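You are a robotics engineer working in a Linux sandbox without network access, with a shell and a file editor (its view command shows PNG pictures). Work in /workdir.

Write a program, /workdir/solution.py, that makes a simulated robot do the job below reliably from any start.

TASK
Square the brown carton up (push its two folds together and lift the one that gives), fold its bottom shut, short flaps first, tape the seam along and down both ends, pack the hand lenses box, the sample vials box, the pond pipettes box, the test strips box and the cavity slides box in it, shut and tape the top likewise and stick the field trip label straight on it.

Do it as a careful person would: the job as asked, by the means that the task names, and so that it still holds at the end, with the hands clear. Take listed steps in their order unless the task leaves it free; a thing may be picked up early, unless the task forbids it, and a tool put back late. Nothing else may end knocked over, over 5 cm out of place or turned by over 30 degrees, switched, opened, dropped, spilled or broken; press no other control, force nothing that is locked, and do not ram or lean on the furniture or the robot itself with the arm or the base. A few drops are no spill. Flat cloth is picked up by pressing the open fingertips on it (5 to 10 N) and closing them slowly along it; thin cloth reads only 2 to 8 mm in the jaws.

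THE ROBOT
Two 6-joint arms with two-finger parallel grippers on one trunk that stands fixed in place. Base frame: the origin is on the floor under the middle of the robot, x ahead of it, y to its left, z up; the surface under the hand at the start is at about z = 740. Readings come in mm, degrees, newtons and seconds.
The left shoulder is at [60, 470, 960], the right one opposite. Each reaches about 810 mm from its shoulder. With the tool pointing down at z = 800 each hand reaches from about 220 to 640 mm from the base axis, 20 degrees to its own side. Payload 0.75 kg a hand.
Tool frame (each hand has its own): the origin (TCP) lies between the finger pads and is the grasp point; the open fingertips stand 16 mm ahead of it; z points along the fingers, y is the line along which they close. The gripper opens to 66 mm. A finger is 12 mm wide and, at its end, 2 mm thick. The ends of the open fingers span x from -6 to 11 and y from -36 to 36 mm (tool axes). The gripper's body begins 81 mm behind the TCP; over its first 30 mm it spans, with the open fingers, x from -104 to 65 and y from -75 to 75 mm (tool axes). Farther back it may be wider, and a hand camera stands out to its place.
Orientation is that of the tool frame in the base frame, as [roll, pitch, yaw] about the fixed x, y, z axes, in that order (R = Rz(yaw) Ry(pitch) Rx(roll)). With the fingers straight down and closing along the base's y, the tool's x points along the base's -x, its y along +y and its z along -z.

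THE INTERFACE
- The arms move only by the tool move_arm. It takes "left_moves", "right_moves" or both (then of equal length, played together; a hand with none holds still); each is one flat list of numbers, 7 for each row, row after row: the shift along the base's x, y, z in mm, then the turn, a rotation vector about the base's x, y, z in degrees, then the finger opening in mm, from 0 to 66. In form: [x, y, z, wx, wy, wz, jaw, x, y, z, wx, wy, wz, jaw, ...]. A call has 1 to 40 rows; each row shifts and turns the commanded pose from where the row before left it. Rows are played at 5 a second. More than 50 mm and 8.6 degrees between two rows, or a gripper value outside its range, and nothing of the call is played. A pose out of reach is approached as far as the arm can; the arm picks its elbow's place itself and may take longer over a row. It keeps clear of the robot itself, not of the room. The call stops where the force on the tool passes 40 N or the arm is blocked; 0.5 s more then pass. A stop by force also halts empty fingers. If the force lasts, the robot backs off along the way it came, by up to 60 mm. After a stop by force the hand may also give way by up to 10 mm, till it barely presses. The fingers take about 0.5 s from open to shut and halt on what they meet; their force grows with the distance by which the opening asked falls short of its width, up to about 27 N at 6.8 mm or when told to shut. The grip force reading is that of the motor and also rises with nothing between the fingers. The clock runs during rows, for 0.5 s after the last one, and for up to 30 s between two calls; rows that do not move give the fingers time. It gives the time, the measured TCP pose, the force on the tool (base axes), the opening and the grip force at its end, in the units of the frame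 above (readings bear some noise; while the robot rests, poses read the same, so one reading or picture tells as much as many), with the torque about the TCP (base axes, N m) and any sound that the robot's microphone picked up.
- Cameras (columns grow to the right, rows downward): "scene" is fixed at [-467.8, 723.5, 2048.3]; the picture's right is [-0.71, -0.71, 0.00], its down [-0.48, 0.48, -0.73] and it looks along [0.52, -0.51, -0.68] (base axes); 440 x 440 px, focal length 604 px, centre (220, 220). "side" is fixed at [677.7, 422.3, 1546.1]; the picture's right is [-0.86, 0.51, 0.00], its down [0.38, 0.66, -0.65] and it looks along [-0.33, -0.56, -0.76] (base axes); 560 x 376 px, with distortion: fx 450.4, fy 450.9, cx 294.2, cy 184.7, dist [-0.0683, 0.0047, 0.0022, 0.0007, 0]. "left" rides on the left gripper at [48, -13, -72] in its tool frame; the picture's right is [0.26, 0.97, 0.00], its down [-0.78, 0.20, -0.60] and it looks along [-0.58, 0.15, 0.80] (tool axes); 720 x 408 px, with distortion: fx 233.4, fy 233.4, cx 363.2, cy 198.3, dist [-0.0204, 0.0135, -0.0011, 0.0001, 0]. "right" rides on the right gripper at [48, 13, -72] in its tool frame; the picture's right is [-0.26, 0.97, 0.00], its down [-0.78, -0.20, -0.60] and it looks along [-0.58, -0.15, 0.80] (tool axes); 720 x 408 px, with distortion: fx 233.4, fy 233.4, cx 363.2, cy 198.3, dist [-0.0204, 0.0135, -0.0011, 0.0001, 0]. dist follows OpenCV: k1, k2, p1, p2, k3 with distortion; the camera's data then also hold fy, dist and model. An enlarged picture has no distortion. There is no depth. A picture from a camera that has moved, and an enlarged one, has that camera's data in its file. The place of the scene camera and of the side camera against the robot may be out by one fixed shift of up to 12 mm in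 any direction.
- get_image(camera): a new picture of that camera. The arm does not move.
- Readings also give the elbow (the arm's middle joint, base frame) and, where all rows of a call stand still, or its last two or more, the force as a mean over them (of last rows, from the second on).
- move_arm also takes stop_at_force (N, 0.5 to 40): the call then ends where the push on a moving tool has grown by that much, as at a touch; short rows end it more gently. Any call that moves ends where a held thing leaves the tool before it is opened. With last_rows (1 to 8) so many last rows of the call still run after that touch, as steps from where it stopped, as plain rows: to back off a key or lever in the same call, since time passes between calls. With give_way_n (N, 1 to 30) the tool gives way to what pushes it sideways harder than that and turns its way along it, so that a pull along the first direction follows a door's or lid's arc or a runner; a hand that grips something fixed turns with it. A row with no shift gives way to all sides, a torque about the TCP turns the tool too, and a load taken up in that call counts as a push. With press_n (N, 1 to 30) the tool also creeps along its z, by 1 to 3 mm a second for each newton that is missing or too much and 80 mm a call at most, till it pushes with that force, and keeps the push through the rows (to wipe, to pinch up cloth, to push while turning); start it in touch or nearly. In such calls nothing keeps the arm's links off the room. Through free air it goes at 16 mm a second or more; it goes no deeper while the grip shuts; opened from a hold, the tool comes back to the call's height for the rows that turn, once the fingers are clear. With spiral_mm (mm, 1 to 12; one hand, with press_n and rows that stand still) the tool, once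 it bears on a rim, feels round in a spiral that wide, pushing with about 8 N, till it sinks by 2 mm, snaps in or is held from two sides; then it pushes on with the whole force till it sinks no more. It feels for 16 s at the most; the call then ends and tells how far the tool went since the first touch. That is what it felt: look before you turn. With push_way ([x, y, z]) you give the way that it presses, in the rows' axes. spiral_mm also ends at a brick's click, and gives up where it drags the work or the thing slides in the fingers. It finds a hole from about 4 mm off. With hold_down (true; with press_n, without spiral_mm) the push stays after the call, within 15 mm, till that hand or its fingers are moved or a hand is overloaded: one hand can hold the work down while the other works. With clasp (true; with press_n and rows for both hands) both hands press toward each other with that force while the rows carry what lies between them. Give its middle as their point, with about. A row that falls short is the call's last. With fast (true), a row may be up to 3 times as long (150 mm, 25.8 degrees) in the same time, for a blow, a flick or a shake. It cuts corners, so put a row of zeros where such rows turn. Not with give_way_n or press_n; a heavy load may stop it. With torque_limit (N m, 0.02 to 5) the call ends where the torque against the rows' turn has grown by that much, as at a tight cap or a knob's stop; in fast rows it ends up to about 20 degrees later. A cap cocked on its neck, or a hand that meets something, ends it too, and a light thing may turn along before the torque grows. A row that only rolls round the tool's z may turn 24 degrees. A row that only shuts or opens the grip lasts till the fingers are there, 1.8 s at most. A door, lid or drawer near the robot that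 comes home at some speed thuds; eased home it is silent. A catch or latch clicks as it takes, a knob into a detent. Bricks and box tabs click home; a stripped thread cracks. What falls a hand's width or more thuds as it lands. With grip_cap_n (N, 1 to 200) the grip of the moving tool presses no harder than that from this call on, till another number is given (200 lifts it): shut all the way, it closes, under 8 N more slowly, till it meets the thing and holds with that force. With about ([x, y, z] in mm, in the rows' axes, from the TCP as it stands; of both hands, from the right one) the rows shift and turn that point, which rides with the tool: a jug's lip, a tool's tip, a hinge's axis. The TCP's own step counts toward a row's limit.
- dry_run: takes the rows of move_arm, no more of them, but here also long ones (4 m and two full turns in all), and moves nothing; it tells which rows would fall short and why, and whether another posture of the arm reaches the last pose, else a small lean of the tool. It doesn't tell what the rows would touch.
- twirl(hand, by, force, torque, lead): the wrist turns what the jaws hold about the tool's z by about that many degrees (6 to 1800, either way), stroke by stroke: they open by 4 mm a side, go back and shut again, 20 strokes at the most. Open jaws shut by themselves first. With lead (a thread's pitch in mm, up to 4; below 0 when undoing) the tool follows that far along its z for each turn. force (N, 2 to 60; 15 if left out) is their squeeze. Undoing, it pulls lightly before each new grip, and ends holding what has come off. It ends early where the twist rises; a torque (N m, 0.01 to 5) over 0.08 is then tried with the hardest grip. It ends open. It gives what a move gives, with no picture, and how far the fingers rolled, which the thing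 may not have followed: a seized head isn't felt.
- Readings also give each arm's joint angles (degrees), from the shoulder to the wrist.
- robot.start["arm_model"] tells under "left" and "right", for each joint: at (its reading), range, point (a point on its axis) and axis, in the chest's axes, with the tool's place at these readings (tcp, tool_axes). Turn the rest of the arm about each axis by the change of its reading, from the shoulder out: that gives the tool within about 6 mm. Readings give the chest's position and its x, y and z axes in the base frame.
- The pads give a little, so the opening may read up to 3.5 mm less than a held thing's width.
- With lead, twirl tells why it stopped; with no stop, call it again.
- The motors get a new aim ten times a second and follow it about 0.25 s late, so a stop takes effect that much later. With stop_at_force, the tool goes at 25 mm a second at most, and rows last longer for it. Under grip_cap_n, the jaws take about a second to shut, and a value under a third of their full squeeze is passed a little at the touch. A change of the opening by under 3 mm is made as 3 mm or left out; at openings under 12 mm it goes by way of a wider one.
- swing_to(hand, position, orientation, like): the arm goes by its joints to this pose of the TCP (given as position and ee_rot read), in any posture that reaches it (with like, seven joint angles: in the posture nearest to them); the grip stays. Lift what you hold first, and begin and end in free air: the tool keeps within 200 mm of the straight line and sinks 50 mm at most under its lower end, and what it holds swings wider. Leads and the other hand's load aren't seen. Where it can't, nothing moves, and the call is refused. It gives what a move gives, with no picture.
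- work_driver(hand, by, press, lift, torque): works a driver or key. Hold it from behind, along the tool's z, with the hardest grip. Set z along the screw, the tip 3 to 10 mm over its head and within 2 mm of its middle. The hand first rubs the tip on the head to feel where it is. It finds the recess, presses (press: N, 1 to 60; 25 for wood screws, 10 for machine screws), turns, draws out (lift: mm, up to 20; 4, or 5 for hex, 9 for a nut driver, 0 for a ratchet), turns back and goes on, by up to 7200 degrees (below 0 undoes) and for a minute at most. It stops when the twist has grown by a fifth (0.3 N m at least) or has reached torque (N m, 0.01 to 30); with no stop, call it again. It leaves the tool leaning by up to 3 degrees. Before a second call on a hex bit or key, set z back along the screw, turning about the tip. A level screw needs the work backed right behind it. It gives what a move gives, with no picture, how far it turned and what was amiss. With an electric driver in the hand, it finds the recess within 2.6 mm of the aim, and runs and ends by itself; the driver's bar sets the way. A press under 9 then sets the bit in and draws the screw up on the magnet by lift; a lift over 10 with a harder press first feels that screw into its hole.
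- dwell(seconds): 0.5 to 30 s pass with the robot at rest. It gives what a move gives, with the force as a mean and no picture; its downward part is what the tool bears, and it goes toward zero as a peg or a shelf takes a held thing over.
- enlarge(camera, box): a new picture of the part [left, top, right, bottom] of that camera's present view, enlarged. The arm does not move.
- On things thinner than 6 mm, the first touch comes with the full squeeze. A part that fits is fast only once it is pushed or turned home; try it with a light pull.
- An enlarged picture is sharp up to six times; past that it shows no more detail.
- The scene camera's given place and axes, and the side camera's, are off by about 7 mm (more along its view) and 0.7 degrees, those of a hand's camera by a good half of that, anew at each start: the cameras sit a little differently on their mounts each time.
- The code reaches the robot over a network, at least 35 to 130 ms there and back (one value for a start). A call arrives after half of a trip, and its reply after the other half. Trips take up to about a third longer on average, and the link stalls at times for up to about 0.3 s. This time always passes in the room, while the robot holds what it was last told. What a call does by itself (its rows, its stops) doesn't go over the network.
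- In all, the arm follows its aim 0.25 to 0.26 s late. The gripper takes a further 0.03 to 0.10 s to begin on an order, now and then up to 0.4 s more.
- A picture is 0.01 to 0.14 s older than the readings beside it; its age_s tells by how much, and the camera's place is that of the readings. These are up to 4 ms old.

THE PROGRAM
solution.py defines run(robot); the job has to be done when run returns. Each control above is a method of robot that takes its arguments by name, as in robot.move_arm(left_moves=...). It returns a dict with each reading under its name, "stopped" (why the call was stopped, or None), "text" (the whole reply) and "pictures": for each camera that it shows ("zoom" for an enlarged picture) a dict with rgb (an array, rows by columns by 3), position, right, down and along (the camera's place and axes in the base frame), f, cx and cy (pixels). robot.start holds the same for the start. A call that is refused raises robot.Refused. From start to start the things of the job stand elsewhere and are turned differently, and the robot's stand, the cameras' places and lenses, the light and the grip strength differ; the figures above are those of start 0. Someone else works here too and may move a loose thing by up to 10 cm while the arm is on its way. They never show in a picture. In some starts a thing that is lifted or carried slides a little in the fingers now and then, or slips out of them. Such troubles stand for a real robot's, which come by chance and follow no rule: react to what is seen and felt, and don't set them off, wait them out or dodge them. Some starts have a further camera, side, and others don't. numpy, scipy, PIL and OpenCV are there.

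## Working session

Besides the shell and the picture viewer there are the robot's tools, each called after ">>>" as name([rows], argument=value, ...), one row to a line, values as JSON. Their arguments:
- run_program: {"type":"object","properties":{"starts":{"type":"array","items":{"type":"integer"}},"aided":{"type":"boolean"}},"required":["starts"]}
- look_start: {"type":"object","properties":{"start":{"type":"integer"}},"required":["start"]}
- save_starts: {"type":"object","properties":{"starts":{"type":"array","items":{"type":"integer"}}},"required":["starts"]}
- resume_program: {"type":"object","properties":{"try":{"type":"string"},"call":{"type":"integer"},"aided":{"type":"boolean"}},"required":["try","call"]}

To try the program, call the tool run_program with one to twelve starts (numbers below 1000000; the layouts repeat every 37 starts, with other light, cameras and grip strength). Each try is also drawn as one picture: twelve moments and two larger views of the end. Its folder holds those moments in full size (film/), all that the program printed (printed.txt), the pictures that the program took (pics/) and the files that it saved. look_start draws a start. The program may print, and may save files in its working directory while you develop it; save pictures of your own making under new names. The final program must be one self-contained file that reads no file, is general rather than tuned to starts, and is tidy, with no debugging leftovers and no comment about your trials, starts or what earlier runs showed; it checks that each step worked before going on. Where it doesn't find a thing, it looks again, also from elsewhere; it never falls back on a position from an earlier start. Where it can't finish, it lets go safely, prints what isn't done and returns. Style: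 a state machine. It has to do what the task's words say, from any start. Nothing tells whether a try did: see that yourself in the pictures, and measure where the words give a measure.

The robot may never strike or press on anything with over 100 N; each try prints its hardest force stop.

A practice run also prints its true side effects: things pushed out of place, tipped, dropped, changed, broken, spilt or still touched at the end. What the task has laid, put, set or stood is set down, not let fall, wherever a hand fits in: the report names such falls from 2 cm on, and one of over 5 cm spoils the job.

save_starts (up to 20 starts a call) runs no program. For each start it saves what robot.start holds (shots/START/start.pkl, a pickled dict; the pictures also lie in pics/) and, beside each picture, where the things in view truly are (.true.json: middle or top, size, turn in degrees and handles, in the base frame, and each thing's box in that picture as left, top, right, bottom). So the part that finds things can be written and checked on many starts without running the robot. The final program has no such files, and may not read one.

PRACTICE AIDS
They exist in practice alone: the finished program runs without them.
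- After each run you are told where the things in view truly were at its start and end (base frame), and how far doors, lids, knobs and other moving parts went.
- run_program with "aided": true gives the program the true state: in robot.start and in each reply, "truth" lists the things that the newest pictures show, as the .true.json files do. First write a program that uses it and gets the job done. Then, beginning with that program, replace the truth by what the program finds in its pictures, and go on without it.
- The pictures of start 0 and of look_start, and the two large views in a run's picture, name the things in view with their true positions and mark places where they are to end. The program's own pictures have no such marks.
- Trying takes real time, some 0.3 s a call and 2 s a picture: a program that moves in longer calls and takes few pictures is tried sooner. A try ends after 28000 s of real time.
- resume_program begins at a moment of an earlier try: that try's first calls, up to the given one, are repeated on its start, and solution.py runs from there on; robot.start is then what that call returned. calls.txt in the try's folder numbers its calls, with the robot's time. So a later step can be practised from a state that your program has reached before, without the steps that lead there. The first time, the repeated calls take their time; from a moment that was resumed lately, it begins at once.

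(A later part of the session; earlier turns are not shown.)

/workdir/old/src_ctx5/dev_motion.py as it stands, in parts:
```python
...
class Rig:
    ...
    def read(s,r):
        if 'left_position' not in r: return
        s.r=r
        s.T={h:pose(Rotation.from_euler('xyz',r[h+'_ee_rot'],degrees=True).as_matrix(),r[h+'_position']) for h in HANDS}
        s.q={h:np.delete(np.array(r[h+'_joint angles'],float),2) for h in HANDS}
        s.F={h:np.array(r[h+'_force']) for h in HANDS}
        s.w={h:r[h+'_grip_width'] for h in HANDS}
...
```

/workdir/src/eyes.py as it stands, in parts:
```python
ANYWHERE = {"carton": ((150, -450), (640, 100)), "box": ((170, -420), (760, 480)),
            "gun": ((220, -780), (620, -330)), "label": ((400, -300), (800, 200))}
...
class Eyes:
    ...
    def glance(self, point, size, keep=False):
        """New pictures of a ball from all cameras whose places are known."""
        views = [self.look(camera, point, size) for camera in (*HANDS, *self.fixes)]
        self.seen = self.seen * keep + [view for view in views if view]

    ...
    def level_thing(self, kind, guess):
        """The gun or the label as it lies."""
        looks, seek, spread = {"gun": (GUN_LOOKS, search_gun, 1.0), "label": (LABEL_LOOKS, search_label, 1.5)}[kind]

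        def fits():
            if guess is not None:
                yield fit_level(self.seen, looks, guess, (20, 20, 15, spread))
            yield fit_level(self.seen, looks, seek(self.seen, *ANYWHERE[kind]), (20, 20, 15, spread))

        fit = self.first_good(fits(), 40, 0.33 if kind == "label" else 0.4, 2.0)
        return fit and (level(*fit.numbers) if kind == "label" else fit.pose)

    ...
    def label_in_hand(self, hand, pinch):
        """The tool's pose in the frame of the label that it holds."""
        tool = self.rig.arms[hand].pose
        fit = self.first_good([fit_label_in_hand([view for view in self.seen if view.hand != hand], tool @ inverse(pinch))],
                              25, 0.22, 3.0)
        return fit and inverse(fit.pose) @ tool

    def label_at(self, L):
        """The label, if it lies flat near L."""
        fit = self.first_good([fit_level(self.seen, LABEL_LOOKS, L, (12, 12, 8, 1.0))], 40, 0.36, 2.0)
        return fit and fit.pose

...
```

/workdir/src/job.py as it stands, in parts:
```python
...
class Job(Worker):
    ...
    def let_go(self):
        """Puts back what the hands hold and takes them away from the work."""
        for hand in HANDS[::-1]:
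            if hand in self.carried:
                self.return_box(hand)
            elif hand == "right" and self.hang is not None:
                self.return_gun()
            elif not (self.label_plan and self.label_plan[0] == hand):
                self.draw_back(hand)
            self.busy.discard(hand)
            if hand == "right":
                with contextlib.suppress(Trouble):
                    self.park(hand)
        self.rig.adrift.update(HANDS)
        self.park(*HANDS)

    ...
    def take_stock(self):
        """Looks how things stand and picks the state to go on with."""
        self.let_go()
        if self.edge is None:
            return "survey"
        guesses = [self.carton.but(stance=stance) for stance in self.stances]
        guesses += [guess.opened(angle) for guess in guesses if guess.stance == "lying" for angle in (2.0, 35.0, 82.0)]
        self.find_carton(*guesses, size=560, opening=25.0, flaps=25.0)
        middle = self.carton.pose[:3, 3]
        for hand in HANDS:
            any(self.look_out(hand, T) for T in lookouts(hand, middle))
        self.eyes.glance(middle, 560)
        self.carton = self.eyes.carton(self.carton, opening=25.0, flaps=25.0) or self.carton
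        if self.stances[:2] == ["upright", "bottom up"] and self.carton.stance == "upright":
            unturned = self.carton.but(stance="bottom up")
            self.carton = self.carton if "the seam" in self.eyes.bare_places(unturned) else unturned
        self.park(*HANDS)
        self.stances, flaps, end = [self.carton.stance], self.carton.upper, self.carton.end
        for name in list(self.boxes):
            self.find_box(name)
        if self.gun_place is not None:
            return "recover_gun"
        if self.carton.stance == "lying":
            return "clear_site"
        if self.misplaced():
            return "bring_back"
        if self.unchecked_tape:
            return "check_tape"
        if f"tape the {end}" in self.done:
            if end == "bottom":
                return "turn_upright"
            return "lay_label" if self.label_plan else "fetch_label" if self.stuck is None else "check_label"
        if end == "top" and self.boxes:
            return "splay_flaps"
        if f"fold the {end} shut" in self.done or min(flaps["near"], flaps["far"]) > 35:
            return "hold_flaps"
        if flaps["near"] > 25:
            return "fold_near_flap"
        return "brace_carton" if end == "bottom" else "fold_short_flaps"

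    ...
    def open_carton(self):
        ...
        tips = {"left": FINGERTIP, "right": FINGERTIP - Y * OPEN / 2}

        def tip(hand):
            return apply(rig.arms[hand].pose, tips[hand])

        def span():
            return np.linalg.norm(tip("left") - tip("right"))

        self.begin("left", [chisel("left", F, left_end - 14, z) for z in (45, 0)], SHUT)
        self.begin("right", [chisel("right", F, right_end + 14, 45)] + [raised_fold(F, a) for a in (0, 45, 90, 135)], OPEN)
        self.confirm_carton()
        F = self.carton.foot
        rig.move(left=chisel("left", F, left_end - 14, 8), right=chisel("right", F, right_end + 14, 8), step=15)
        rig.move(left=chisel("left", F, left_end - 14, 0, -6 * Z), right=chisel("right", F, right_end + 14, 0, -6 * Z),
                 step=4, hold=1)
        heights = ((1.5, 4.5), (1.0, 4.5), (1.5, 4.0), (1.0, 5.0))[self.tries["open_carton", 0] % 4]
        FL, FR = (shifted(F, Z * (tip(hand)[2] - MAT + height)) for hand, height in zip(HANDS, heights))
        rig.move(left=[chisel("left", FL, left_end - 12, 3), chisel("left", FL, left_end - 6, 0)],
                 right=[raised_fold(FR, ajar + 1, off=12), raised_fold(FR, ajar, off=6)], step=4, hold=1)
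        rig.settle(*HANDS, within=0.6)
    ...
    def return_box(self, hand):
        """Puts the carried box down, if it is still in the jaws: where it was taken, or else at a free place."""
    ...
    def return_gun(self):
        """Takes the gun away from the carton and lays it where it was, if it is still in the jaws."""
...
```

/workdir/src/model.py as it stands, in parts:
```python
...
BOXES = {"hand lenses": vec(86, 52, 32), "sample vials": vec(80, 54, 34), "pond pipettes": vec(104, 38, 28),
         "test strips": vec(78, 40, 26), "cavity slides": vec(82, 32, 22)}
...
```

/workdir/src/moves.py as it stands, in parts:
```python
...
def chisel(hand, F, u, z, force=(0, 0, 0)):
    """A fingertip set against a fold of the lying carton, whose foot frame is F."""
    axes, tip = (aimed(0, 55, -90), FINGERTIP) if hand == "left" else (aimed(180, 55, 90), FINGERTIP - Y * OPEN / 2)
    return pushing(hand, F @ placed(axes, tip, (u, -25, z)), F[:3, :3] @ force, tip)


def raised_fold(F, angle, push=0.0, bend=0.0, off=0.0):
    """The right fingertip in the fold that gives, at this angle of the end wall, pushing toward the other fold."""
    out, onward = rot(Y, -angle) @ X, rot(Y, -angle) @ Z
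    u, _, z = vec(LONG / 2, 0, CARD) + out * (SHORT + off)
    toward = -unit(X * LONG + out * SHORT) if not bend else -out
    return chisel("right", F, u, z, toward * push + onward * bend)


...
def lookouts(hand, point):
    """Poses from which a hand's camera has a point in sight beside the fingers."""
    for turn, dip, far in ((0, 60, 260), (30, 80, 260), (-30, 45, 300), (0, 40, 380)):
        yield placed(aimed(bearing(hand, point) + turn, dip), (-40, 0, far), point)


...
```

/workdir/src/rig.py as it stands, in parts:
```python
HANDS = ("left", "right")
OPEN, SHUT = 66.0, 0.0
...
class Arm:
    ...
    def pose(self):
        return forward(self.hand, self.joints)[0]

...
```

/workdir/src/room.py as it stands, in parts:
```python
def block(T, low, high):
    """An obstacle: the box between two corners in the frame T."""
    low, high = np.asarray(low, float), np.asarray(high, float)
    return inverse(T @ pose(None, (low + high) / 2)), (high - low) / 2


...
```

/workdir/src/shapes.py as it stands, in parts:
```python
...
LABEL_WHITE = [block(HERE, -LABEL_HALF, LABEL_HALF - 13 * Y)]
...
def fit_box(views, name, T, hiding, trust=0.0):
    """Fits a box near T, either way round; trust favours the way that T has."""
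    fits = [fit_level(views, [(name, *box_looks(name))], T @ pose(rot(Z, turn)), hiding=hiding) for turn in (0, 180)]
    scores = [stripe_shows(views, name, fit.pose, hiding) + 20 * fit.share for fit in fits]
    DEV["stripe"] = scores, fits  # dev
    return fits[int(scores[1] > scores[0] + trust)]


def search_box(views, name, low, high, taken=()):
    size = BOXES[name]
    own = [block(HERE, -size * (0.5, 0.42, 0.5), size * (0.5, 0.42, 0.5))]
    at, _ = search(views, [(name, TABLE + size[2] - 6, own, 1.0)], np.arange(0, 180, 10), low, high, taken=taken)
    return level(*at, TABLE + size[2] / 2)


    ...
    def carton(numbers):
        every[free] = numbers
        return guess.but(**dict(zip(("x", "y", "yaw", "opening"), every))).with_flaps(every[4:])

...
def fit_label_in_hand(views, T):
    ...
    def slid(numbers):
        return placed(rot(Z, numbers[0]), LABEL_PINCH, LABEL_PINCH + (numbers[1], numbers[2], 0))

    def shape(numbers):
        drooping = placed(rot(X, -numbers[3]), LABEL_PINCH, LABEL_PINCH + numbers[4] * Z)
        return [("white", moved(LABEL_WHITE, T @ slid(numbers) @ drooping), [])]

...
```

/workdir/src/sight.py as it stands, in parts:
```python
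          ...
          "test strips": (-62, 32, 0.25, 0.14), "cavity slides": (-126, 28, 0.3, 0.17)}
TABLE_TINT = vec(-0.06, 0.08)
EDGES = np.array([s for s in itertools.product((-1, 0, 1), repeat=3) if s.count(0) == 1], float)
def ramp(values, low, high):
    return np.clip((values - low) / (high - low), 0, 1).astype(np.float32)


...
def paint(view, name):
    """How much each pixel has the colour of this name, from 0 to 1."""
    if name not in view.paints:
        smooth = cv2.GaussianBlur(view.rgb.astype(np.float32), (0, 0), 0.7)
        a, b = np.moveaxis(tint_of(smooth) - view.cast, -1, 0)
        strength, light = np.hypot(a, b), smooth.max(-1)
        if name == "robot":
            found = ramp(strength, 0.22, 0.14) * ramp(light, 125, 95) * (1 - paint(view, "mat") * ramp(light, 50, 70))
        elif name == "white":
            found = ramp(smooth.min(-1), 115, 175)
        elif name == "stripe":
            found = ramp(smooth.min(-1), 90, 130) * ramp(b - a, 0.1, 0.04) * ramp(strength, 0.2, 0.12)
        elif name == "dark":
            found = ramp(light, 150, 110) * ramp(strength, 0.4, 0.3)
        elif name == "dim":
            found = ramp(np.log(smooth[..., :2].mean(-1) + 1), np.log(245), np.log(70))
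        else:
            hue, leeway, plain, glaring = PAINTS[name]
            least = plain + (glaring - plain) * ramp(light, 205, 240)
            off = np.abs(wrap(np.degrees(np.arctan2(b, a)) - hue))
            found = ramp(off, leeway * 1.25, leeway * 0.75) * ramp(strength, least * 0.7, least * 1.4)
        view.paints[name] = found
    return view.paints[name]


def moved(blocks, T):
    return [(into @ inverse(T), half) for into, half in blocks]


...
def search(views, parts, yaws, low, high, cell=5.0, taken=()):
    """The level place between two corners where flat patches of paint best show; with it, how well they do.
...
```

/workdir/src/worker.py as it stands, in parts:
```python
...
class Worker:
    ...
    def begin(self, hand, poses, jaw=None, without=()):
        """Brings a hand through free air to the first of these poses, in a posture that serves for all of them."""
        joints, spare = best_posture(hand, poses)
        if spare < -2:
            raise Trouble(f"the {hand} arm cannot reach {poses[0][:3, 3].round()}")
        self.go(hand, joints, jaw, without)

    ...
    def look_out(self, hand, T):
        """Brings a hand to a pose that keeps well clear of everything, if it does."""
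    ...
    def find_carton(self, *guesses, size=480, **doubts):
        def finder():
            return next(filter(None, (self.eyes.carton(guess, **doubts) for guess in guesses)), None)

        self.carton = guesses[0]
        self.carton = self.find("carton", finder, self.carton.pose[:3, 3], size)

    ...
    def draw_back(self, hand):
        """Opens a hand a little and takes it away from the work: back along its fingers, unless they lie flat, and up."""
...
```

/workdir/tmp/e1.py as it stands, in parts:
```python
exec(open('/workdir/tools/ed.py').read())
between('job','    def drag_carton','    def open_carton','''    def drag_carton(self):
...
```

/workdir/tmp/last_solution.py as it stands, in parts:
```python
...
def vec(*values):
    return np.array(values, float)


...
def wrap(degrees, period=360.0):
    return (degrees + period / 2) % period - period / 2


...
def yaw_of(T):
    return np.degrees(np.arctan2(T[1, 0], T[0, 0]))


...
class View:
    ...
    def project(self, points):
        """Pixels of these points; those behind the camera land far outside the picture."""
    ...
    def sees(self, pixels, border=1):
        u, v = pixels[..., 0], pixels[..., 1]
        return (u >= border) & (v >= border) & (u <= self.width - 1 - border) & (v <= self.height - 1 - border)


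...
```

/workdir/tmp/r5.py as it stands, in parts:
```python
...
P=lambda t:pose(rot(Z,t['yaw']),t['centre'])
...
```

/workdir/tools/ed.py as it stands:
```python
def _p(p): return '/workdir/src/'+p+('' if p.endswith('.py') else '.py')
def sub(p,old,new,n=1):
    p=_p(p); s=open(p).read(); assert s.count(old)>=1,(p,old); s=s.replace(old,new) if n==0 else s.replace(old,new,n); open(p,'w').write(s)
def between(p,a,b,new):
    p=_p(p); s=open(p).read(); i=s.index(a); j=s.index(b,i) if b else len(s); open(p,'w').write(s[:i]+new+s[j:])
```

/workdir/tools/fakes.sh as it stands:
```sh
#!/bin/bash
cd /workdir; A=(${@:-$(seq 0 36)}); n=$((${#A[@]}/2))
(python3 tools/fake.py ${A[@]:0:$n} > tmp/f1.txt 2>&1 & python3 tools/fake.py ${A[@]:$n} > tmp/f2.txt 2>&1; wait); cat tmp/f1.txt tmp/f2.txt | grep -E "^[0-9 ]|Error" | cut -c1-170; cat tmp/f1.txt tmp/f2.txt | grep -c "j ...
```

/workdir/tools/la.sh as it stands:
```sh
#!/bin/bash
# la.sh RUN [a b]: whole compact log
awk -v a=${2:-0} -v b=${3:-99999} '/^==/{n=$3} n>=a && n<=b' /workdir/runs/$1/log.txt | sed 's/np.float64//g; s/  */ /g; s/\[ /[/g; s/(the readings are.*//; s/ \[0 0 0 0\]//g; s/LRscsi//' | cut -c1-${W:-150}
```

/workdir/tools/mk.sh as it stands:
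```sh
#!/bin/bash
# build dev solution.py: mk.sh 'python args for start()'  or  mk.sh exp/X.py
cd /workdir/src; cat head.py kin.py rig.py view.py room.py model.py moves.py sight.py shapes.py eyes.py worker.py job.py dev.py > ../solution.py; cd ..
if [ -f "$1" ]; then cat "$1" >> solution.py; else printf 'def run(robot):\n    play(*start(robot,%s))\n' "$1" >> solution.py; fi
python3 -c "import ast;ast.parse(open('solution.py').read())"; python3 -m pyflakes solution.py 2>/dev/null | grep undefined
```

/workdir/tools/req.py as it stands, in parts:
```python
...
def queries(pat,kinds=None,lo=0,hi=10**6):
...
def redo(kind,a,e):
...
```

View /workdir/tmp/a.png

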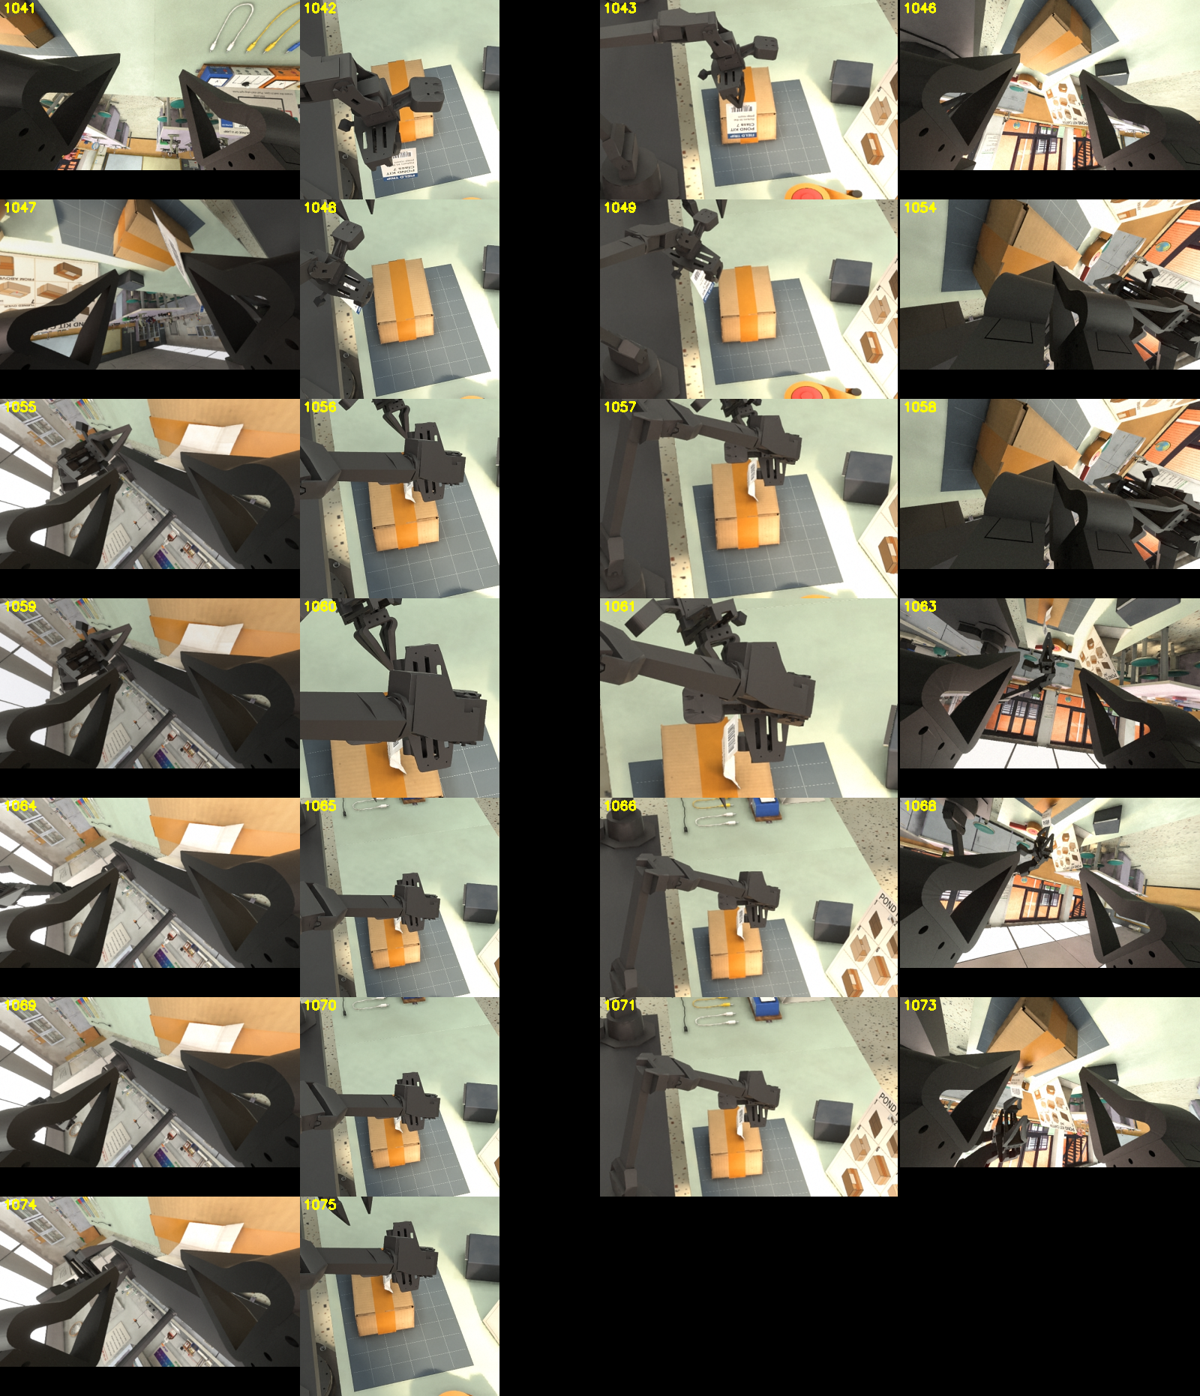

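```bash
cd /workdir; cat > tmp/e.py <<'E'
exec(open('tools/ed.py').read())
sub('sight','elif name == "white":','elif name in ("white", "paper"):')
sub('shapes','return [("white", moved(LABEL_WHITE, T @ slid(numbers) @ drooping), [])]','return [("paper", moved(LABEL_WHITE, T @ slid(numbers) @ drooping), [])]')
sub('job','''        for hand in HANDS[::-1]:
            if hand in self.carried:
                self.return_box(hand)
            elif hand == "right" and self.hang is not None:
                self.return_gun()
            elif not (self.label_plan and self.label_plan[0] == hand):
                self.draw_back(hand)
            self.busy.discard(hand)
''','''        for hand in HANDS[::-1]:
            if self.label_plan and self.label_plan[0] == hand:
                continue
            if hand in self.carried:
                self.return_box(hand)
            elif hand == "right" and self.hang is not None:
                self.return_gun()
            else:
                self.draw_back(hand)
            self.busy.discard(hand)
''')
sub('job','''        self.find_carton(*guesses, size=560, opening=25.0, flaps=25.0)
        middle = self.carton.pose[:3, 3]
        for hand in HANDS:
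            any(self.look_out(hand, T) for T in lookouts(hand, middle))
        self.eyes.glance(middle, 560)
        self.carton = self.eyes.carton(self.carton, opening=25.0, flaps=25.0) or self.carton
''','''        doubts = dict(flaps=0.0) if "tape the top" in self.done else dict(opening=25.0, flaps=25.0)
        self.find_carton(*guesses, size=560, **doubts)
        middle = self.carton.pose[:3, 3]
        for hand in sorted(set(HANDS) - self.busy):
            any(self.look_out(hand, T) for T in lookouts(hand, middle))
        self.eyes.glance(middle, 560)
        self.carton = self.eyes.carton(self.carton, **doubts) or self.carton
''')
E
python3 tmp/e.py; python3 tools/req.py '1[013]*' lheld 2>&1 | tr -s ' ' | cut -c1-100 | head -70
```

```text
## 108_start13
 label held #970 LRscsi 49 0.40 d1.2 [-0.3 -1.2 -1.5 8.5 -1.2]
 label held #975 scsiLRscsi 129 0.45 d1.0 [-1.1 -1.4 -0.8 7.6 -1.3]
## 108_start27
 label held #1114 LRscsi 55 0.41 d1.1 [ 0.6 1.7 -0.7 4.3 -2.3]
## 108_start42
 label held #855 LRscsi 79 0.67 d1.3 [0.6 0.8 3.5 3.3 0.1]
## 116_start0
 label held #825 LRscsi 107 0.69 d0.8 [ 0.5 0.5 -0.1 6. 0.7]
## 116_start2
 label held #1253 LRscsi 108 0.68 d1.0 [ 1.2 -2.7 -3.1 6.3 -1.7]
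## 116_start31
 label held #784 LRscsi 63 0.76 d1.2 [ 0.2 -2.6 -3.6 3.5 -0.4]
## 116_start35
 label held #1407 LRscsi 52 0.37 d1.1 [-1. 1.2 -1. 12.8 -0.9]
 label held #1412 scsiLRscsi 118 0.35 d0.9 [-1.7 0.9 0. 12.9 -0.8]
## 119_start7
 label held #1090 Lscsi 22 0.32 d4.0 [-0.1 0. 0.1 2.9 0.3]
 label held #1095 scsiLRscsi 118 0.45 d1.2 [-0.2 0.4 -3.1 3.7 0.6]
## 119_start9
 label held #922 LRscsi 41 0.34 d1.3 [-0.1 -2.1 -4. 8.6 0.4]
## 134_start14
 label held #749 LRscsi 84 0.56 d1.1 [-0.8 -0.5 -3.5 6.9 -2.2]
## 134_start18
 label held #1020 LRscsi 25 0.71 d1.4 [ 0. -3.4 -5.8 8.6 -0.2]
 label held #1025 scsiLRscsi 74 0.69 d0.9 [ 0.2 -3.9 -5.5 8. -0.1]
 label held #1030 scsiLRscsi 112 0.61 d0.8 [ 0.3 -3.8 -4.8 6.8 -1.2]
 label held #1035 scsiLRscsi 154 0.62 d0.8 [ 0.7 -3.7 -4.1 3.6 -0.5]
 label held #1061 LRscsi 9 0.18 d2.2 [-4.1 5.2 -2.1 7.3 -0.2]
 label held #1066 scsiLRscsi 22 0.18 d1.9 [-1.3 4.4 -2.3 7.8 -0.3]
 label held #1071 scsiLRscsi 25 0.15 d1.9 [-1.2 4.2 0. 4. -0.2]
 label held #1076 scsiLRscsi 40 0.15 d1.5 [-4.4 4.3 -2.5 8.1 -0.3]
 label held #1102 LRscsi 14 0.26 d2.3 [-3.9 6.3 -2.2 10.2 -0.4]
 label held #1107 scsiLRscsi 29 0.22 d2.3 [-5.1 6.5 -2.1 10.6 -0.5]
 label held #1112 scsiLRscsi 39 0.18 d3.4 [-5.2 6.9 1. 10.4 -0.8]
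 label held #1117 scsiLRscsi 56 0.19 d2.8 [-6.5 5.5 0.5 10.3 -1. ]
 label held #1143 LRscsi 14 0.26 d3.8 [-4.6 6.9 0.3 10.6 -0.8]
 label held #1148 scsiLRscsi 28 0.21 d3.8 [-4.6 7.3 0.2 11.1 -0.8]
 label held #1153 scsiLRscsi 42 0.19 d3.2 [-4.6 7.5 1.8 10.9 -1.3]
 label held #1158 scsiLRscsi 59 0.20 d2.9 [-6. 5.9 -0.1 11.5 -0.8]
 label held #1184 LRscsi 16 0.28 d2.4 [-3.4 6.9 -2.4 10.9 -0.5]
 label held #1189 scsiLRscsi 23 0.17 d2.4 [-3.1 7.3 -2.3 11.8 -0.6]
 label held #1194 scsiLRscsi 33 0.15 d2.4 [-3.5 6.9 -2.5 12. -0.5]
 label held #1199 scsiLRscsi 64 0.21 d2.1 [-5.7 6.5 -2.8 12.1 -0.7]
 label held #1225 LRscsi 13 0.24 d2.6 [-3.1 6.3 -1.1 12.3 -0.8]
 label held #1230 scsiLRscsi 22 0.16 d2.5 [-3.1 7.4 -1.5 12.6 -0.7]
 label held #1235 scsiLRscsi 36 0.17 d2.3 [-4.2 7.2 -1.8 12.8 -0.8]
 label held #1240 scsiLRscsi 64 0.22 d2.1 [-5.8 6.6 -1.8 12.6 -1. ]
## 134_start19
 label held #828 LRscsi 36 0.25 d1.3 [ 0. -0.2 -7.3 9.8 -0.4]
 label held #833 scsiLRscsi 112 0.33 d1.0 [-0.4 -1. -3.7 9.2 -0.9]
```

```bash
cd /workdir; cat > tmp/e.py <<'E'
exec(open('tools/ed.py').read())
sub('eyes','25, 0.22, 3.0)','25, 0.24, 3.0)')
sub('job','''        if self.gun_place is not None:
            return "recover_gun"
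''','''        if self.label_plan:
            return "lay_label"
        if self.gun_place is not None:
            return "recover_gun"
''')
sub('job','''return "lay_label" if self.label_plan else "fetch_label" if self.stuck is None else "check_label"''','''return "fetch_label" if self.stuck is None else "check_label"''')
E
python3 tmp/e.py; tools/la.sh 134_start19 0 92 | cut -c1-200 | head -60; sed -n 1,130p src/shapes.py | grep -n "def search_box" -A22
```

```text
== survey 0 t0
 cal 2105 0.2 0.92
 C #32 LRLRLR 1855 0.91 d0.3 ly [318. -171.5 -107.8 2. ] | err [7.6 -1.4 -0.1 0. ] 
 hand lenses #32 LRLRLR 276 0.90 d0.7 [257.6 273.7 756. 117.1] | err [7.6 -3.3 0. 0.1] 
 sample vials #32 LRLRLR 343 0.83 d0.8 [553.3 246.5 757. -128.4] | err [8.3 -3.5 0. -0.4] 
 pond pipette #32 LRLRLR 91 0.10 d3.0 NONE | true [590. 98. 754.] -54.0 0
 lookout pond pipettes box left
 pond pipette #34 RLRLRL 75 0.10 d2.3 NONE | true [590. 98. 754.] -54.0 0
 lookout pond pipettes box right
 pond pipette #37 RLRLLR 86 0.11 d2.0 NONE | true [590. 98. 754.] -54.0 0
 lookout pond pipettes box left
 pond pipette #40 RLLRLR 86 0.10 d2.0 NONE | true [590. 98. 754.] -54.0 0
 lookout pond pipettes box right
 pond pipette #43 LRLRLR 86 0.09 d2.2 NONE | true [590. 98. 754.] -54.0 0
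 lookout pond pipettes box left
 pond pipette #46 LRLRLR 102 0.10 d2.3 NONE | true [590. 98. 754.] -54.0 0
!! TROUBLE survey 46 the pond pipettes box is not to be seen
 PEEK 47 Bb=0 Bw=178 Fb=0 Ft=0 Lb=0 Lt=0 Lw=2
== take_stock 47 t0
== survey 51 t93
 cal 1690 0.2 0.91
 C #83 LRLRLR 1881 0.93 d0.3 ly [317.7 -171. -107.9 2. ] | err [7.2 -1.1 -0.1 0. ] 
 hand lenses #83 LRLRLR 269 0.83 d0.8 [257.1 274. 756. 117.2] | err [7.1 -3. 0. 0.2] 
 sample vials #83 LRLRLR 285 0.79 d0.9 [553.6 246.7 757. -129.2] | err [8.6 -3.3 0. -1.2] 
 pond pipette #83 LRLRLR 278 0.56 d0.8 [598.4 94.9 754. -53.1] | err [8.4 -3.1 0. 0.9] 
 test strips #83 LRLRLR 265 0.86 d0.7 [407.3 268.1 753. -83.7] | err [7.3 -1.9 0. -0.7] 
 cavity slide #83 LRLRLR 348 0.71 d0.5 [357.3 135.2 751. -76.1] | err [7.3 -2.8 0. -0.1] 
 red tape gun #83 LRLRLR 709 0.83 d0.5 [400.4 -496.9 769. 10.8] | err [3.4 -0.9 0. -0.2] 
 field trip l #83 LRLRLR 372 0.33 d0.6 NONE | true [548. -58. 815.] -90.0 0
 lookout label right
 field trip l #86 LRLRLR 428 0.34 d0.6 [553.9 -59.3 818.2 -90. ] | err [5.9 -1.3 3.2 0. ] 
 mat [357.3 -155. -0.1 741.7] 2492 0.68 [488, 489, 619, 1030, 1043, 1046, 2481, 2481, 2492]
 gauge -0.26 [5.9 -2.2 0. ]
 fixed scene [-3.3 1.5 -4.4 4.1 0.7 3.1] 816 0.92 [2. 2.5 1.8 2.2 1.7 2.7]
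 fixed side [1.5 11.5 12.8 1.8 2.8 0.3] 856 0.9 [2.7 2.8 1.7 2.3 1.2 3.5]
== clear_site 92 t0
 cavity slide #97 Lscsi 102 0.96 d0.7 [357.3 135.4 751. -76. ] | err [0.2 -0.3 0. 0.2] 
 pick cavity slides [-0.8 -0.2 -0.5]
 held #103 L 59 0.92 d2.2 [0.5 -0.1 3.5 0. 0. 0. ] | true [-0.8 0.3 1.2] 1
 put cavity slides [-1.3 0.6 -1.1]
 cavity slide #111 Lscsi 96 0.96 d0.8 [482.5 350.5 751. 164.1] | err [-0.7 1.3 0. 0.3] 
 pond pipette #115 Lscsi 90 0.84 d0.9 [598.4 95.5 754. -53.8] | err [1.4 0.8 0. 0.4] 
 pick pond pipettes [-0.3 -0.4 -1.3]
 held #122 L 59 0.97 d2.1 [-1.2 0.4 3.7 0. 0. 0. ] | true [-3. 0.2 1.4] 0
 put pond pipettes [-3.3 2.1 -0.5]
 pond pipette #130 Lscsi 103 0.99 d0.9 [281.5 391.7 754. 160.2] | err [-1.8 0.6 0. 0.4] 
67:def search_box(views, name, low, high, taken=()):
68-    size = BOXES[name]
69-    own = [block(HERE, -size * (0.5, 0.42, 0.5), size * (0.5, 0.42, 0.5))]
70-    at, _ = search(views, [(name, TABLE + size[2] - 6, own, 1.0)], np.arange(0, 180, 10), low, high, taken=taken)
71-    return level(*at, TABLE + size[2] / 2)
72-
73-
74-GUN_LOOKS = [("red", GUN_HANDLE + GUN_HUB, GUN_ROLL)]
75-LABEL_LOOKS = [("white", LABEL_WHITE, [])]
76-
77-
78-def search_gun(views, low, high):
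79-    parts = [("red", GUN_LEVEL + 8, GUN_HANDLE, 1.0), ("red", GUN_LEVEL + 26, disc((38, 9, 0), 37, 1), 1.0)]
80-    return level(*search(views, parts, np.arange(-180, 180, 5), low, high, cell=6.0)[0], GUN_LEVEL)
81-
82-
83-def search_label(views, low, high):
84-    parts = [("white", LABEL_LEVEL, LABEL_WHITE, 1.0), ("dark", LABEL_LEVEL, FEEDER_TOP, 1.5)]
85-    return level(*search(views, parts, np.arange(-160, -19, 7), low, high)[0], LABEL_LEVEL)
86-
87-
88-def fit_carton(views, guess, reach=20.0, hiding=(), spread=(20, 20, 10), opening=0.0, flaps=(0, 0, 0, 0)):
89-    """Fits the carton's place and, as far as they are given a spread, its opening and its upper flaps."""
```

```bash
cd /workdir; cat > tmp/t.py <<'E'
import sys
sys.argv=['x']
exec(open('tools/req.py').read())
for run,n,kind,a,e in queries('134_start19',['box'],46,46):
    name=a[0]; P=vec(598,95,760)
    print(name,len(e.seen))
    tiles=[]
    for v in e.seen:
        p=v.project(P[None])[0]
        if not v.sees(p[None],10)[0]: continue
        r=max(int(90*v.f/np.linalg.norm(P-v.eye)),20)
        x,y=int(p[0]),int(p[1])
        im=np.pad(v.rgb,((r,r),(r,r),(0,0)))[y:y+2*r,x:x+2*r]; pa=np.pad(paint(v,name),r)[y:y+2*r,x:x+2*r]
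        tiles.append(np.vstack([cv2.resize(im,(140,140)),cv2.resize(np.dstack([pa*255]*3).astype(np.uint8),(140,140))]))
        if len(tiles)%3==1: print(v.rgb[y,x],v.cast)
    while len(tiles)%10: tiles.append(0*tiles[0])
    im=np.vstack([np.hstack(tiles[i:i+10]) for i in range(0,len(tiles),10)])
    cv2.imwrite('tmp/a.png',im[...,::-1])
    taken=list(a[2])
    for k in range(5):
        T=search_box(e.seen,name,*ANYWHERE['box'],taken); f=fit_box(e.seen,name,T,a[2]); print(T[:3,3],yaw_of(T),f.hits,f.share)
        taken.append(block(T, -BOXES[name] / 2, BOXES[name] / 2))
E
python3 tmp/t.py; grep -n "def fit_box\b" -A22 src/shapes.py
```

```text
pond pipettes 29
[255 255 213] [-0.  -0.1]
[253 252 228] [-0.  -0.1]
[247 225 206] [-0. -0.]
[26 25 22] [-0. -0.]
[249 246 189] [-0.  -0.1]
[68 55 34] [-0.  -0.1]
[144 127 113] [-0. -0.]
[255 255 217] [-0.  -0.1]
[139 107  82] [-0. -0.]
[575. 100. 754.] 110.0 317 0.22756640344580042
[615. 105. 754.] 119.99999999999999 449 0.5626566416040101
[ 645. -375.  754.] 119.99999999999999 105 0.10273972602739725
[ 680. -360.  754.] 119.99999999999999 88 0.07746478873239436
[ 435. -410.  754.] 170.0 9 0.015985790408525755
59:def fit_box(views, name, T, hiding, trust=0.0):
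60-    """Fits a box near T, either way round; trust favours the way that T has."""
61-    fits = [fit_level(views, [(name, *box_looks(name))], T @ pose(rot(Z, turn)), hiding=hiding) for turn in (0, 180)]
62-    scores = [stripe_shows(views, name, fit.pose, hiding) + 20 * fit.share for fit in fits]
63-    DEV["stripe"] = scores, fits  # dev
64-    return fits[int(scores[1] > scores[0] + trust)]
65-
66-
67-def search_box(views, name, low, high, taken=()):
68-    size = BOXES[name]
69-    own = [block(HERE, -size * (0.5, 0.42, 0.5), size * (0.5, 0.42, 0.5))]
70-    at, _ = search(views, [(name, TABLE + size[2] - 6, own, 1.0)], np.arange(0, 180, 10), low, high, taken=taken)
71-    return level(*at, TABLE + size[2] / 2)
72-
73-
74-GUN_LOOKS = [("red", GUN_HANDLE + GUN_HUB, GUN_ROLL)]
75-LABEL_LOOKS = [("white", LABEL_WHITE, [])]
76-
77-
78-def search_gun(views, low, high):
79-    parts = [("red", GUN_LEVEL + 8, GUN_HANDLE, 1.0), ("red", GUN_LEVEL + 26, disc((38, 9, 0), 37, 1), 1.0)]
80-    return level(*search(views, parts, np.arange(-180, 180, 5), low, high, cell=6.0)[0], GUN_LEVEL)
81-
```

View /workdir/tmp/a.png

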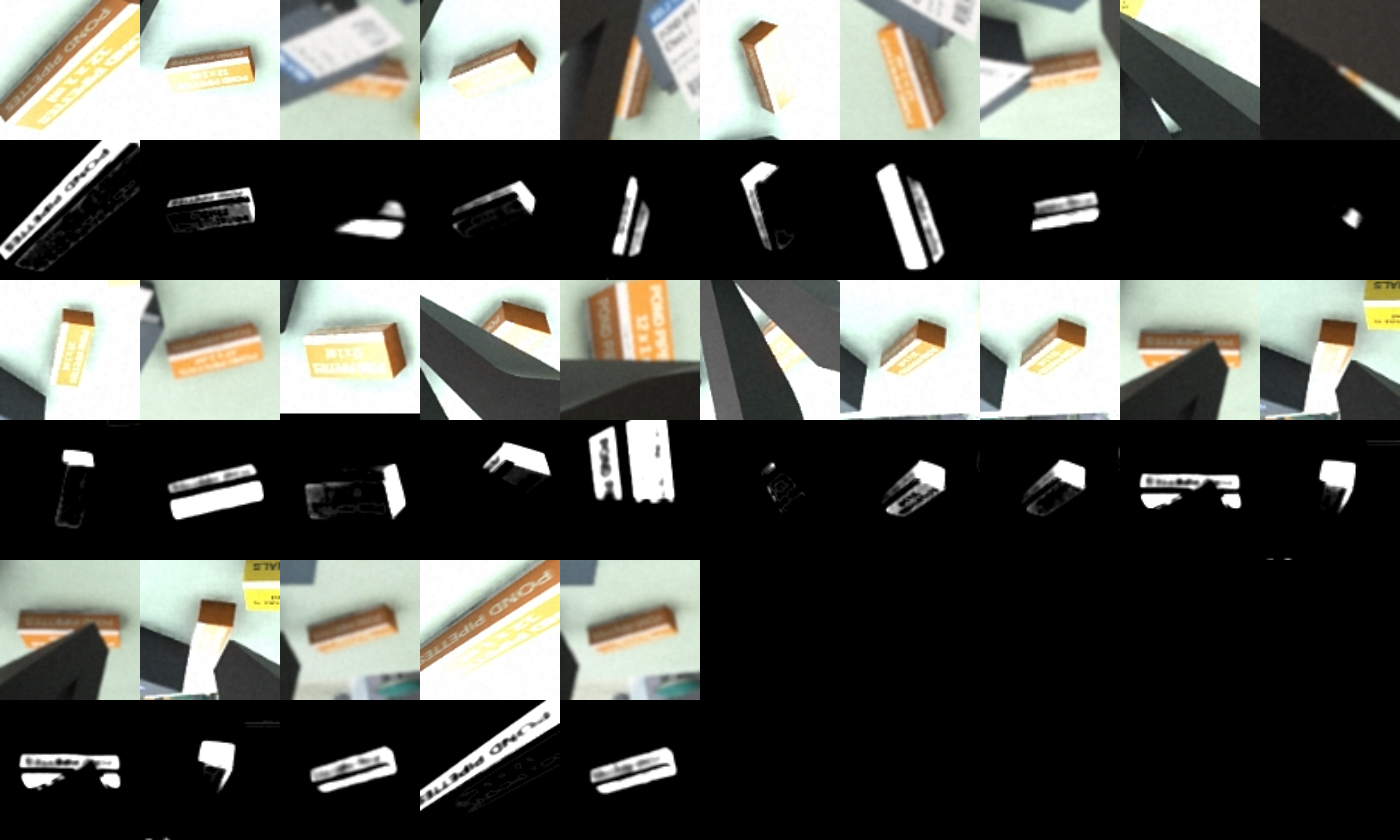

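```bash
cd /workdir; cat > tmp/t.py <<'E'
import sys
tag=sys.argv[1]; sys.argv=['x']
exec(open('tools/req.py').read())
for run,n,kind,a,e in queries('1[013][4689]_*',['box']):
    if a[0]!='pond pipettes': continue
    print(run,end=' '); redo(kind,a,e); sys.stdout.flush()
E
(timeout 500 python3 tmp/t.py a > tmp/box_a.txt 2>&1 &) ; sleep 8
cat > tmp/e.py <<'E'
exec(open('tools/ed.py').read())
sub('sight','''            off = np.abs(wrap(np.degrees(np.arctan2(b, a)) - hue))
''','''            off = wrap(np.degrees(np.arctan2(b, a)) - hue)
            off = np.abs(off - np.clip(off, 0, YELLOWER_IN_GLARE.get(name, 0) * ramp(smooth[..., 0], 238, 250)))
''')
sub('sight','TABLE_TINT = ','YELLOWER_IN_GLARE = {"pond pipettes": 26}\nTABLE_TINT = ')
E
python3 tmp/e.py; timeout 500 python3 tmp/t.py b > tmp/box_b.txt 2>&1; sleep 5; wc -l tmp/box_?.txt; python3 - <<'E'
import re
A=open('/workdir/tmp/box_a.txt').read().splitlines(); B=open('/workdir/tmp/box_b.txt').read().splitlines()
f=lambda l:' '.join(l.split())
import numpy as np
ch=0
for a,b in zip(A,B):
    ma,mb=[re.search(r'(\d+) (\d\.\d\d) d',x) for x in (a,b)]
    if not ma or not mb: continue
    if abs(float(ma[2])-float(mb[2]))>0.06 or ('NONE' in a)!=('NONE' in b):
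        print(f(a)[:12],f(a).split('#')[1][:22],f(a).split('|')[1][:30],'  ->  ',f(b).split('#')[1][:22],f(b).split('|')[1][:30]); ch+=1
print(ch,len(A),len(B))
E
```

```text
  170 tmp/box_a.txt
  170 tmp/box_b.txt
  340 total
108_start40  32 LRLRLR 590 0.85 d0.  err [7.3 7.5 0. 0. ]   ->   32 LRLRLR 649 0.94 d0.  err [7.3 7.5 0. 0. ]
108_start40  389 Lscsi 0 0.00 d20.0  true [375.2 272.8 754. ] 147.   ->   389 Lscsi 62 0.95 d0.9  err [-1.4 -1.9 0. -0.3]
108_start40  393 LscsiLscsi 107 0.6  err [-1.1 -1. 0. -0.6]   ->   393 LscsiLscsi 153 0.9  err [-1.6 -1.6 0. -0.4]
108_start40  590 Lscsi 51 0.77 d0.9  err [-1.4 -1.8 0. -0.5]   ->   590 Lscsi 64 0.97 d0.8  err [-1.4 -1.5 0. -0.5]
108_start42  32 LRLRLR 566 0.76 d0.  err [3.3 0.9 0. 0.6]   ->   32 LRLRLR 703 0.94 d0.  err [3.3 0.9 0. 0.7]
119_start1 p 32 LRLRLR 548 0.77 d0.  err [-1.7 -1.4 0. -0.8]   ->   32 LRLRLR 665 0.94 d0.  err [-1.3 -1.4 0. -0.9]
119_start1 p 42 Lscsi 92 0.91 d0.8   err [ 1.9 -0.4 0. -0.5]   ->   42 Lscsi 103 0.99 d0.8  err [ 1.4 -0.8 0. -0.7]
134_start19  32 LRLRLR 167 0.20 d1.  true [590. 98. 754.] -54.0 0   ->   32 LRLRLR 341 0.71 d0.  err [ 8.5 -2.8 0. 0.6]
134_start19  34 RLRLRL 145 0.16 d1.  true [590. 98. 754.] -54.0 0   ->   34 RLRLRL 381 0.74 d0.  err [ 8.4 -2.9 0. 0.6]
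134_start19  37 RLRLLR 289 0.50 d1.  true [590. 98. 754.] -54.0 0   ->   37 RLRLLR 441 0.77 d0.  err [ 8.3 -2.9 0. 0.6]
134_start19  40 RLLRLR 122 0.14 d2.  true [590. 98. 754.] -54.0 0   ->   40 RLLRLR 493 0.77 d0.  err [ 8.2 -2.8 0. 0.7]
134_start19  43 LRLRLR 406 0.55 d0.  err [ 8.6 -2.7 0. 1.8]   ->   43 LRLRLR 558 0.77 d0.  err [ 8.2 -2.9 0. 0.8]
134_start19  46 LRLRLR 449 0.56 d0.  err [ 8.7 -2.8 0. 1.6]   ->   46 LRLRLR 610 0.77 d0.  err [ 8.2 -2.9 0. 0.8]
134_start19  83 LRLRLR 278 0.56 d0.  err [ 8.4 -3.1 0. 0.9]   ->   83 LRLRLR 377 0.76 d0.  err [ 8.2 -3.2 0. 0.5]
134_start19  115 Lscsi 90 0.84 d0.9  err [1.4 0.8 0. 0.4]   ->   115 Lscsi 103 0.97 d0.  err [0.8 0.5 0. 0.1]
134_start19  512 Lscsi 82 0.78 d0.9  err [-1.5 1.1 0. 0.4]   ->   512 Lscsi 100 0.95 d0.  err [-1.7 0.5 0. 0.3]
16 170 170
```

```bash
cd /workdir; grep -H "field trip l #" runs/1[0-3][0-9]_*/log.txt | sed 's#runs/##; s#/log.txt:##' | tr -s ' ' | python3 -c "
import sys,re,collections
D=collections.OrderedDict()
for l in sys.stdin:
    m=re.search(r'^(\S+).*#(\d+) (\S+) (\d+) (\d\.\d\d) d([\d.]+) (\S+)',l)
    if m: D.setdefault(m[1],[]).append(f'{m[4]}/{m[5]}'+('N' if m[7]=='NONE' else ''))
for k,v in D.items(): print(k,*v[:9])
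"
```

```text
101_start16 563/0.52
101_start24 590/0.52
101_start3 615/0.54
101_start5 613/0.54
108_start13 610/0.54 174/0.72 161/0.67 26/0.11N 120/1.00
108_start16 531/0.49
108_start24 571/0.50
108_start27 558/0.49 153/0.64 107/0.45 27/0.11N 72/0.60
108_start40 349/0.31N 380/0.30N 440/0.32N 495/0.33
108_start42 483/0.42 151/0.72 170/0.72 18/0.08N 42/0.35N 193/0.64
116_start0 648/0.57 194/0.82 190/0.79 25/0.10N 120/1.00
116_start2 536/0.47 554/0.49 545/0.48 552/0.48 564/0.49 542/0.48 120/0.50 170/0.71 26/0.11N
116_start22 608/0.53
116_start28 434/0.40
116_start31 446/0.40 170/0.72 151/0.63 19/0.08N 120/1.00
116_start35 543/0.48 126/0.53 153/0.64 26/0.11N 120/1.00
119_start1 542/0.64
119_start10 499/0.47
119_start4 463/0.42
119_start6 535/0.48
119_start7 535/0.58 60/0.33N 166/0.46 62/0.34 28/0.16N 47/0.39
119_start9 636/0.56 157/0.67 154/0.64 23/0.10N 86/0.72
134_start12 532/0.49
134_start14 543/0.48 163/0.68 149/0.62 19/0.08N 117/0.97
134_start15 615/0.54
134_start17 600/0.54
134_start18 557/0.51 127/0.53 145/0.60 5/0.02N
134_start19 372/0.33N 428/0.34 125/0.54 156/0.65 26/0.11N 71/0.59
```

```bash
cd /workdir; cat > tmp/e.py <<'E'
exec(open('tools/ed.py').read())
sub('eyes','0.33 if kind == "label" else 0.4','0.25 if kind == "label" else 0.4')
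sub('eyes','(12, 12, 8, 1.0))], 40, 0.36, 2.0)','(12, 12, 8, 1.0))], 35, 0.27, 2.0)')
E
python3 tmp/e.py
tools/fakes.sh; tools/mk.sh "halt=8,peek=1"
```

```text
3 TROUBLE open_carton the left hand has no free way
5 TROUBLE open_carton the left hand has no free way
6 TROUBLE open_carton the left hand has no free way
7 pulled hand lenses [491.9  90.5]
7 TROUBLE open_carton the left hand has no free way
11 TROUBLE open_carton the left hand has no free way
13 TROUBLE open_carton the left hand has no free way
20 TROUBLE open_carton the left hand has no free way
21 TROUBLE open_carton the left hand has no free way
22 TROUBLE open_carton the left hand has no free way
24 TROUBLE open_carton the left hand has no free way
25 TROUBLE open_carton the left hand has no free way
27 TROUBLE open_carton the left hand has no free way
28 TROUBLE open_carton the left hand has no free way
29 TROUBLE open_carton the left hand has no free way
35 TROUBLE open_carton the left hand has no free way
36 TROUBLE open_carton the left hand has no free way
21
```

```bash
cd /workdir; cat > tmp/e.py <<'E'
exec(open('tools/ed.py').read())
sub('job','''        self.begin("left", [chisel("left", F, left_end - 14, z) for z in (45, 0)], SHUT)
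        self.begin("right", [chisel("right", F, right_end + 14, 45)] + [raised_fold(F, a) for a in (0, 45, 90, 135)], OPEN)
''','''        self.begin("right", [chisel("right", F, right_end + 14, 45)] + [raised_fold(F, a) for a in (0, 45, 90, 135)], OPEN)
        self.begin("left", [chisel("left", F, left_end - 14, z) for z in (45, 0)], SHUT)
''')
E
python3 tmp/e.py; tools/fakes.sh; tools/mk.sh "halt=8,peek=1"
```

```text
7 pulled hand lenses [491.9  90.5]
37
```

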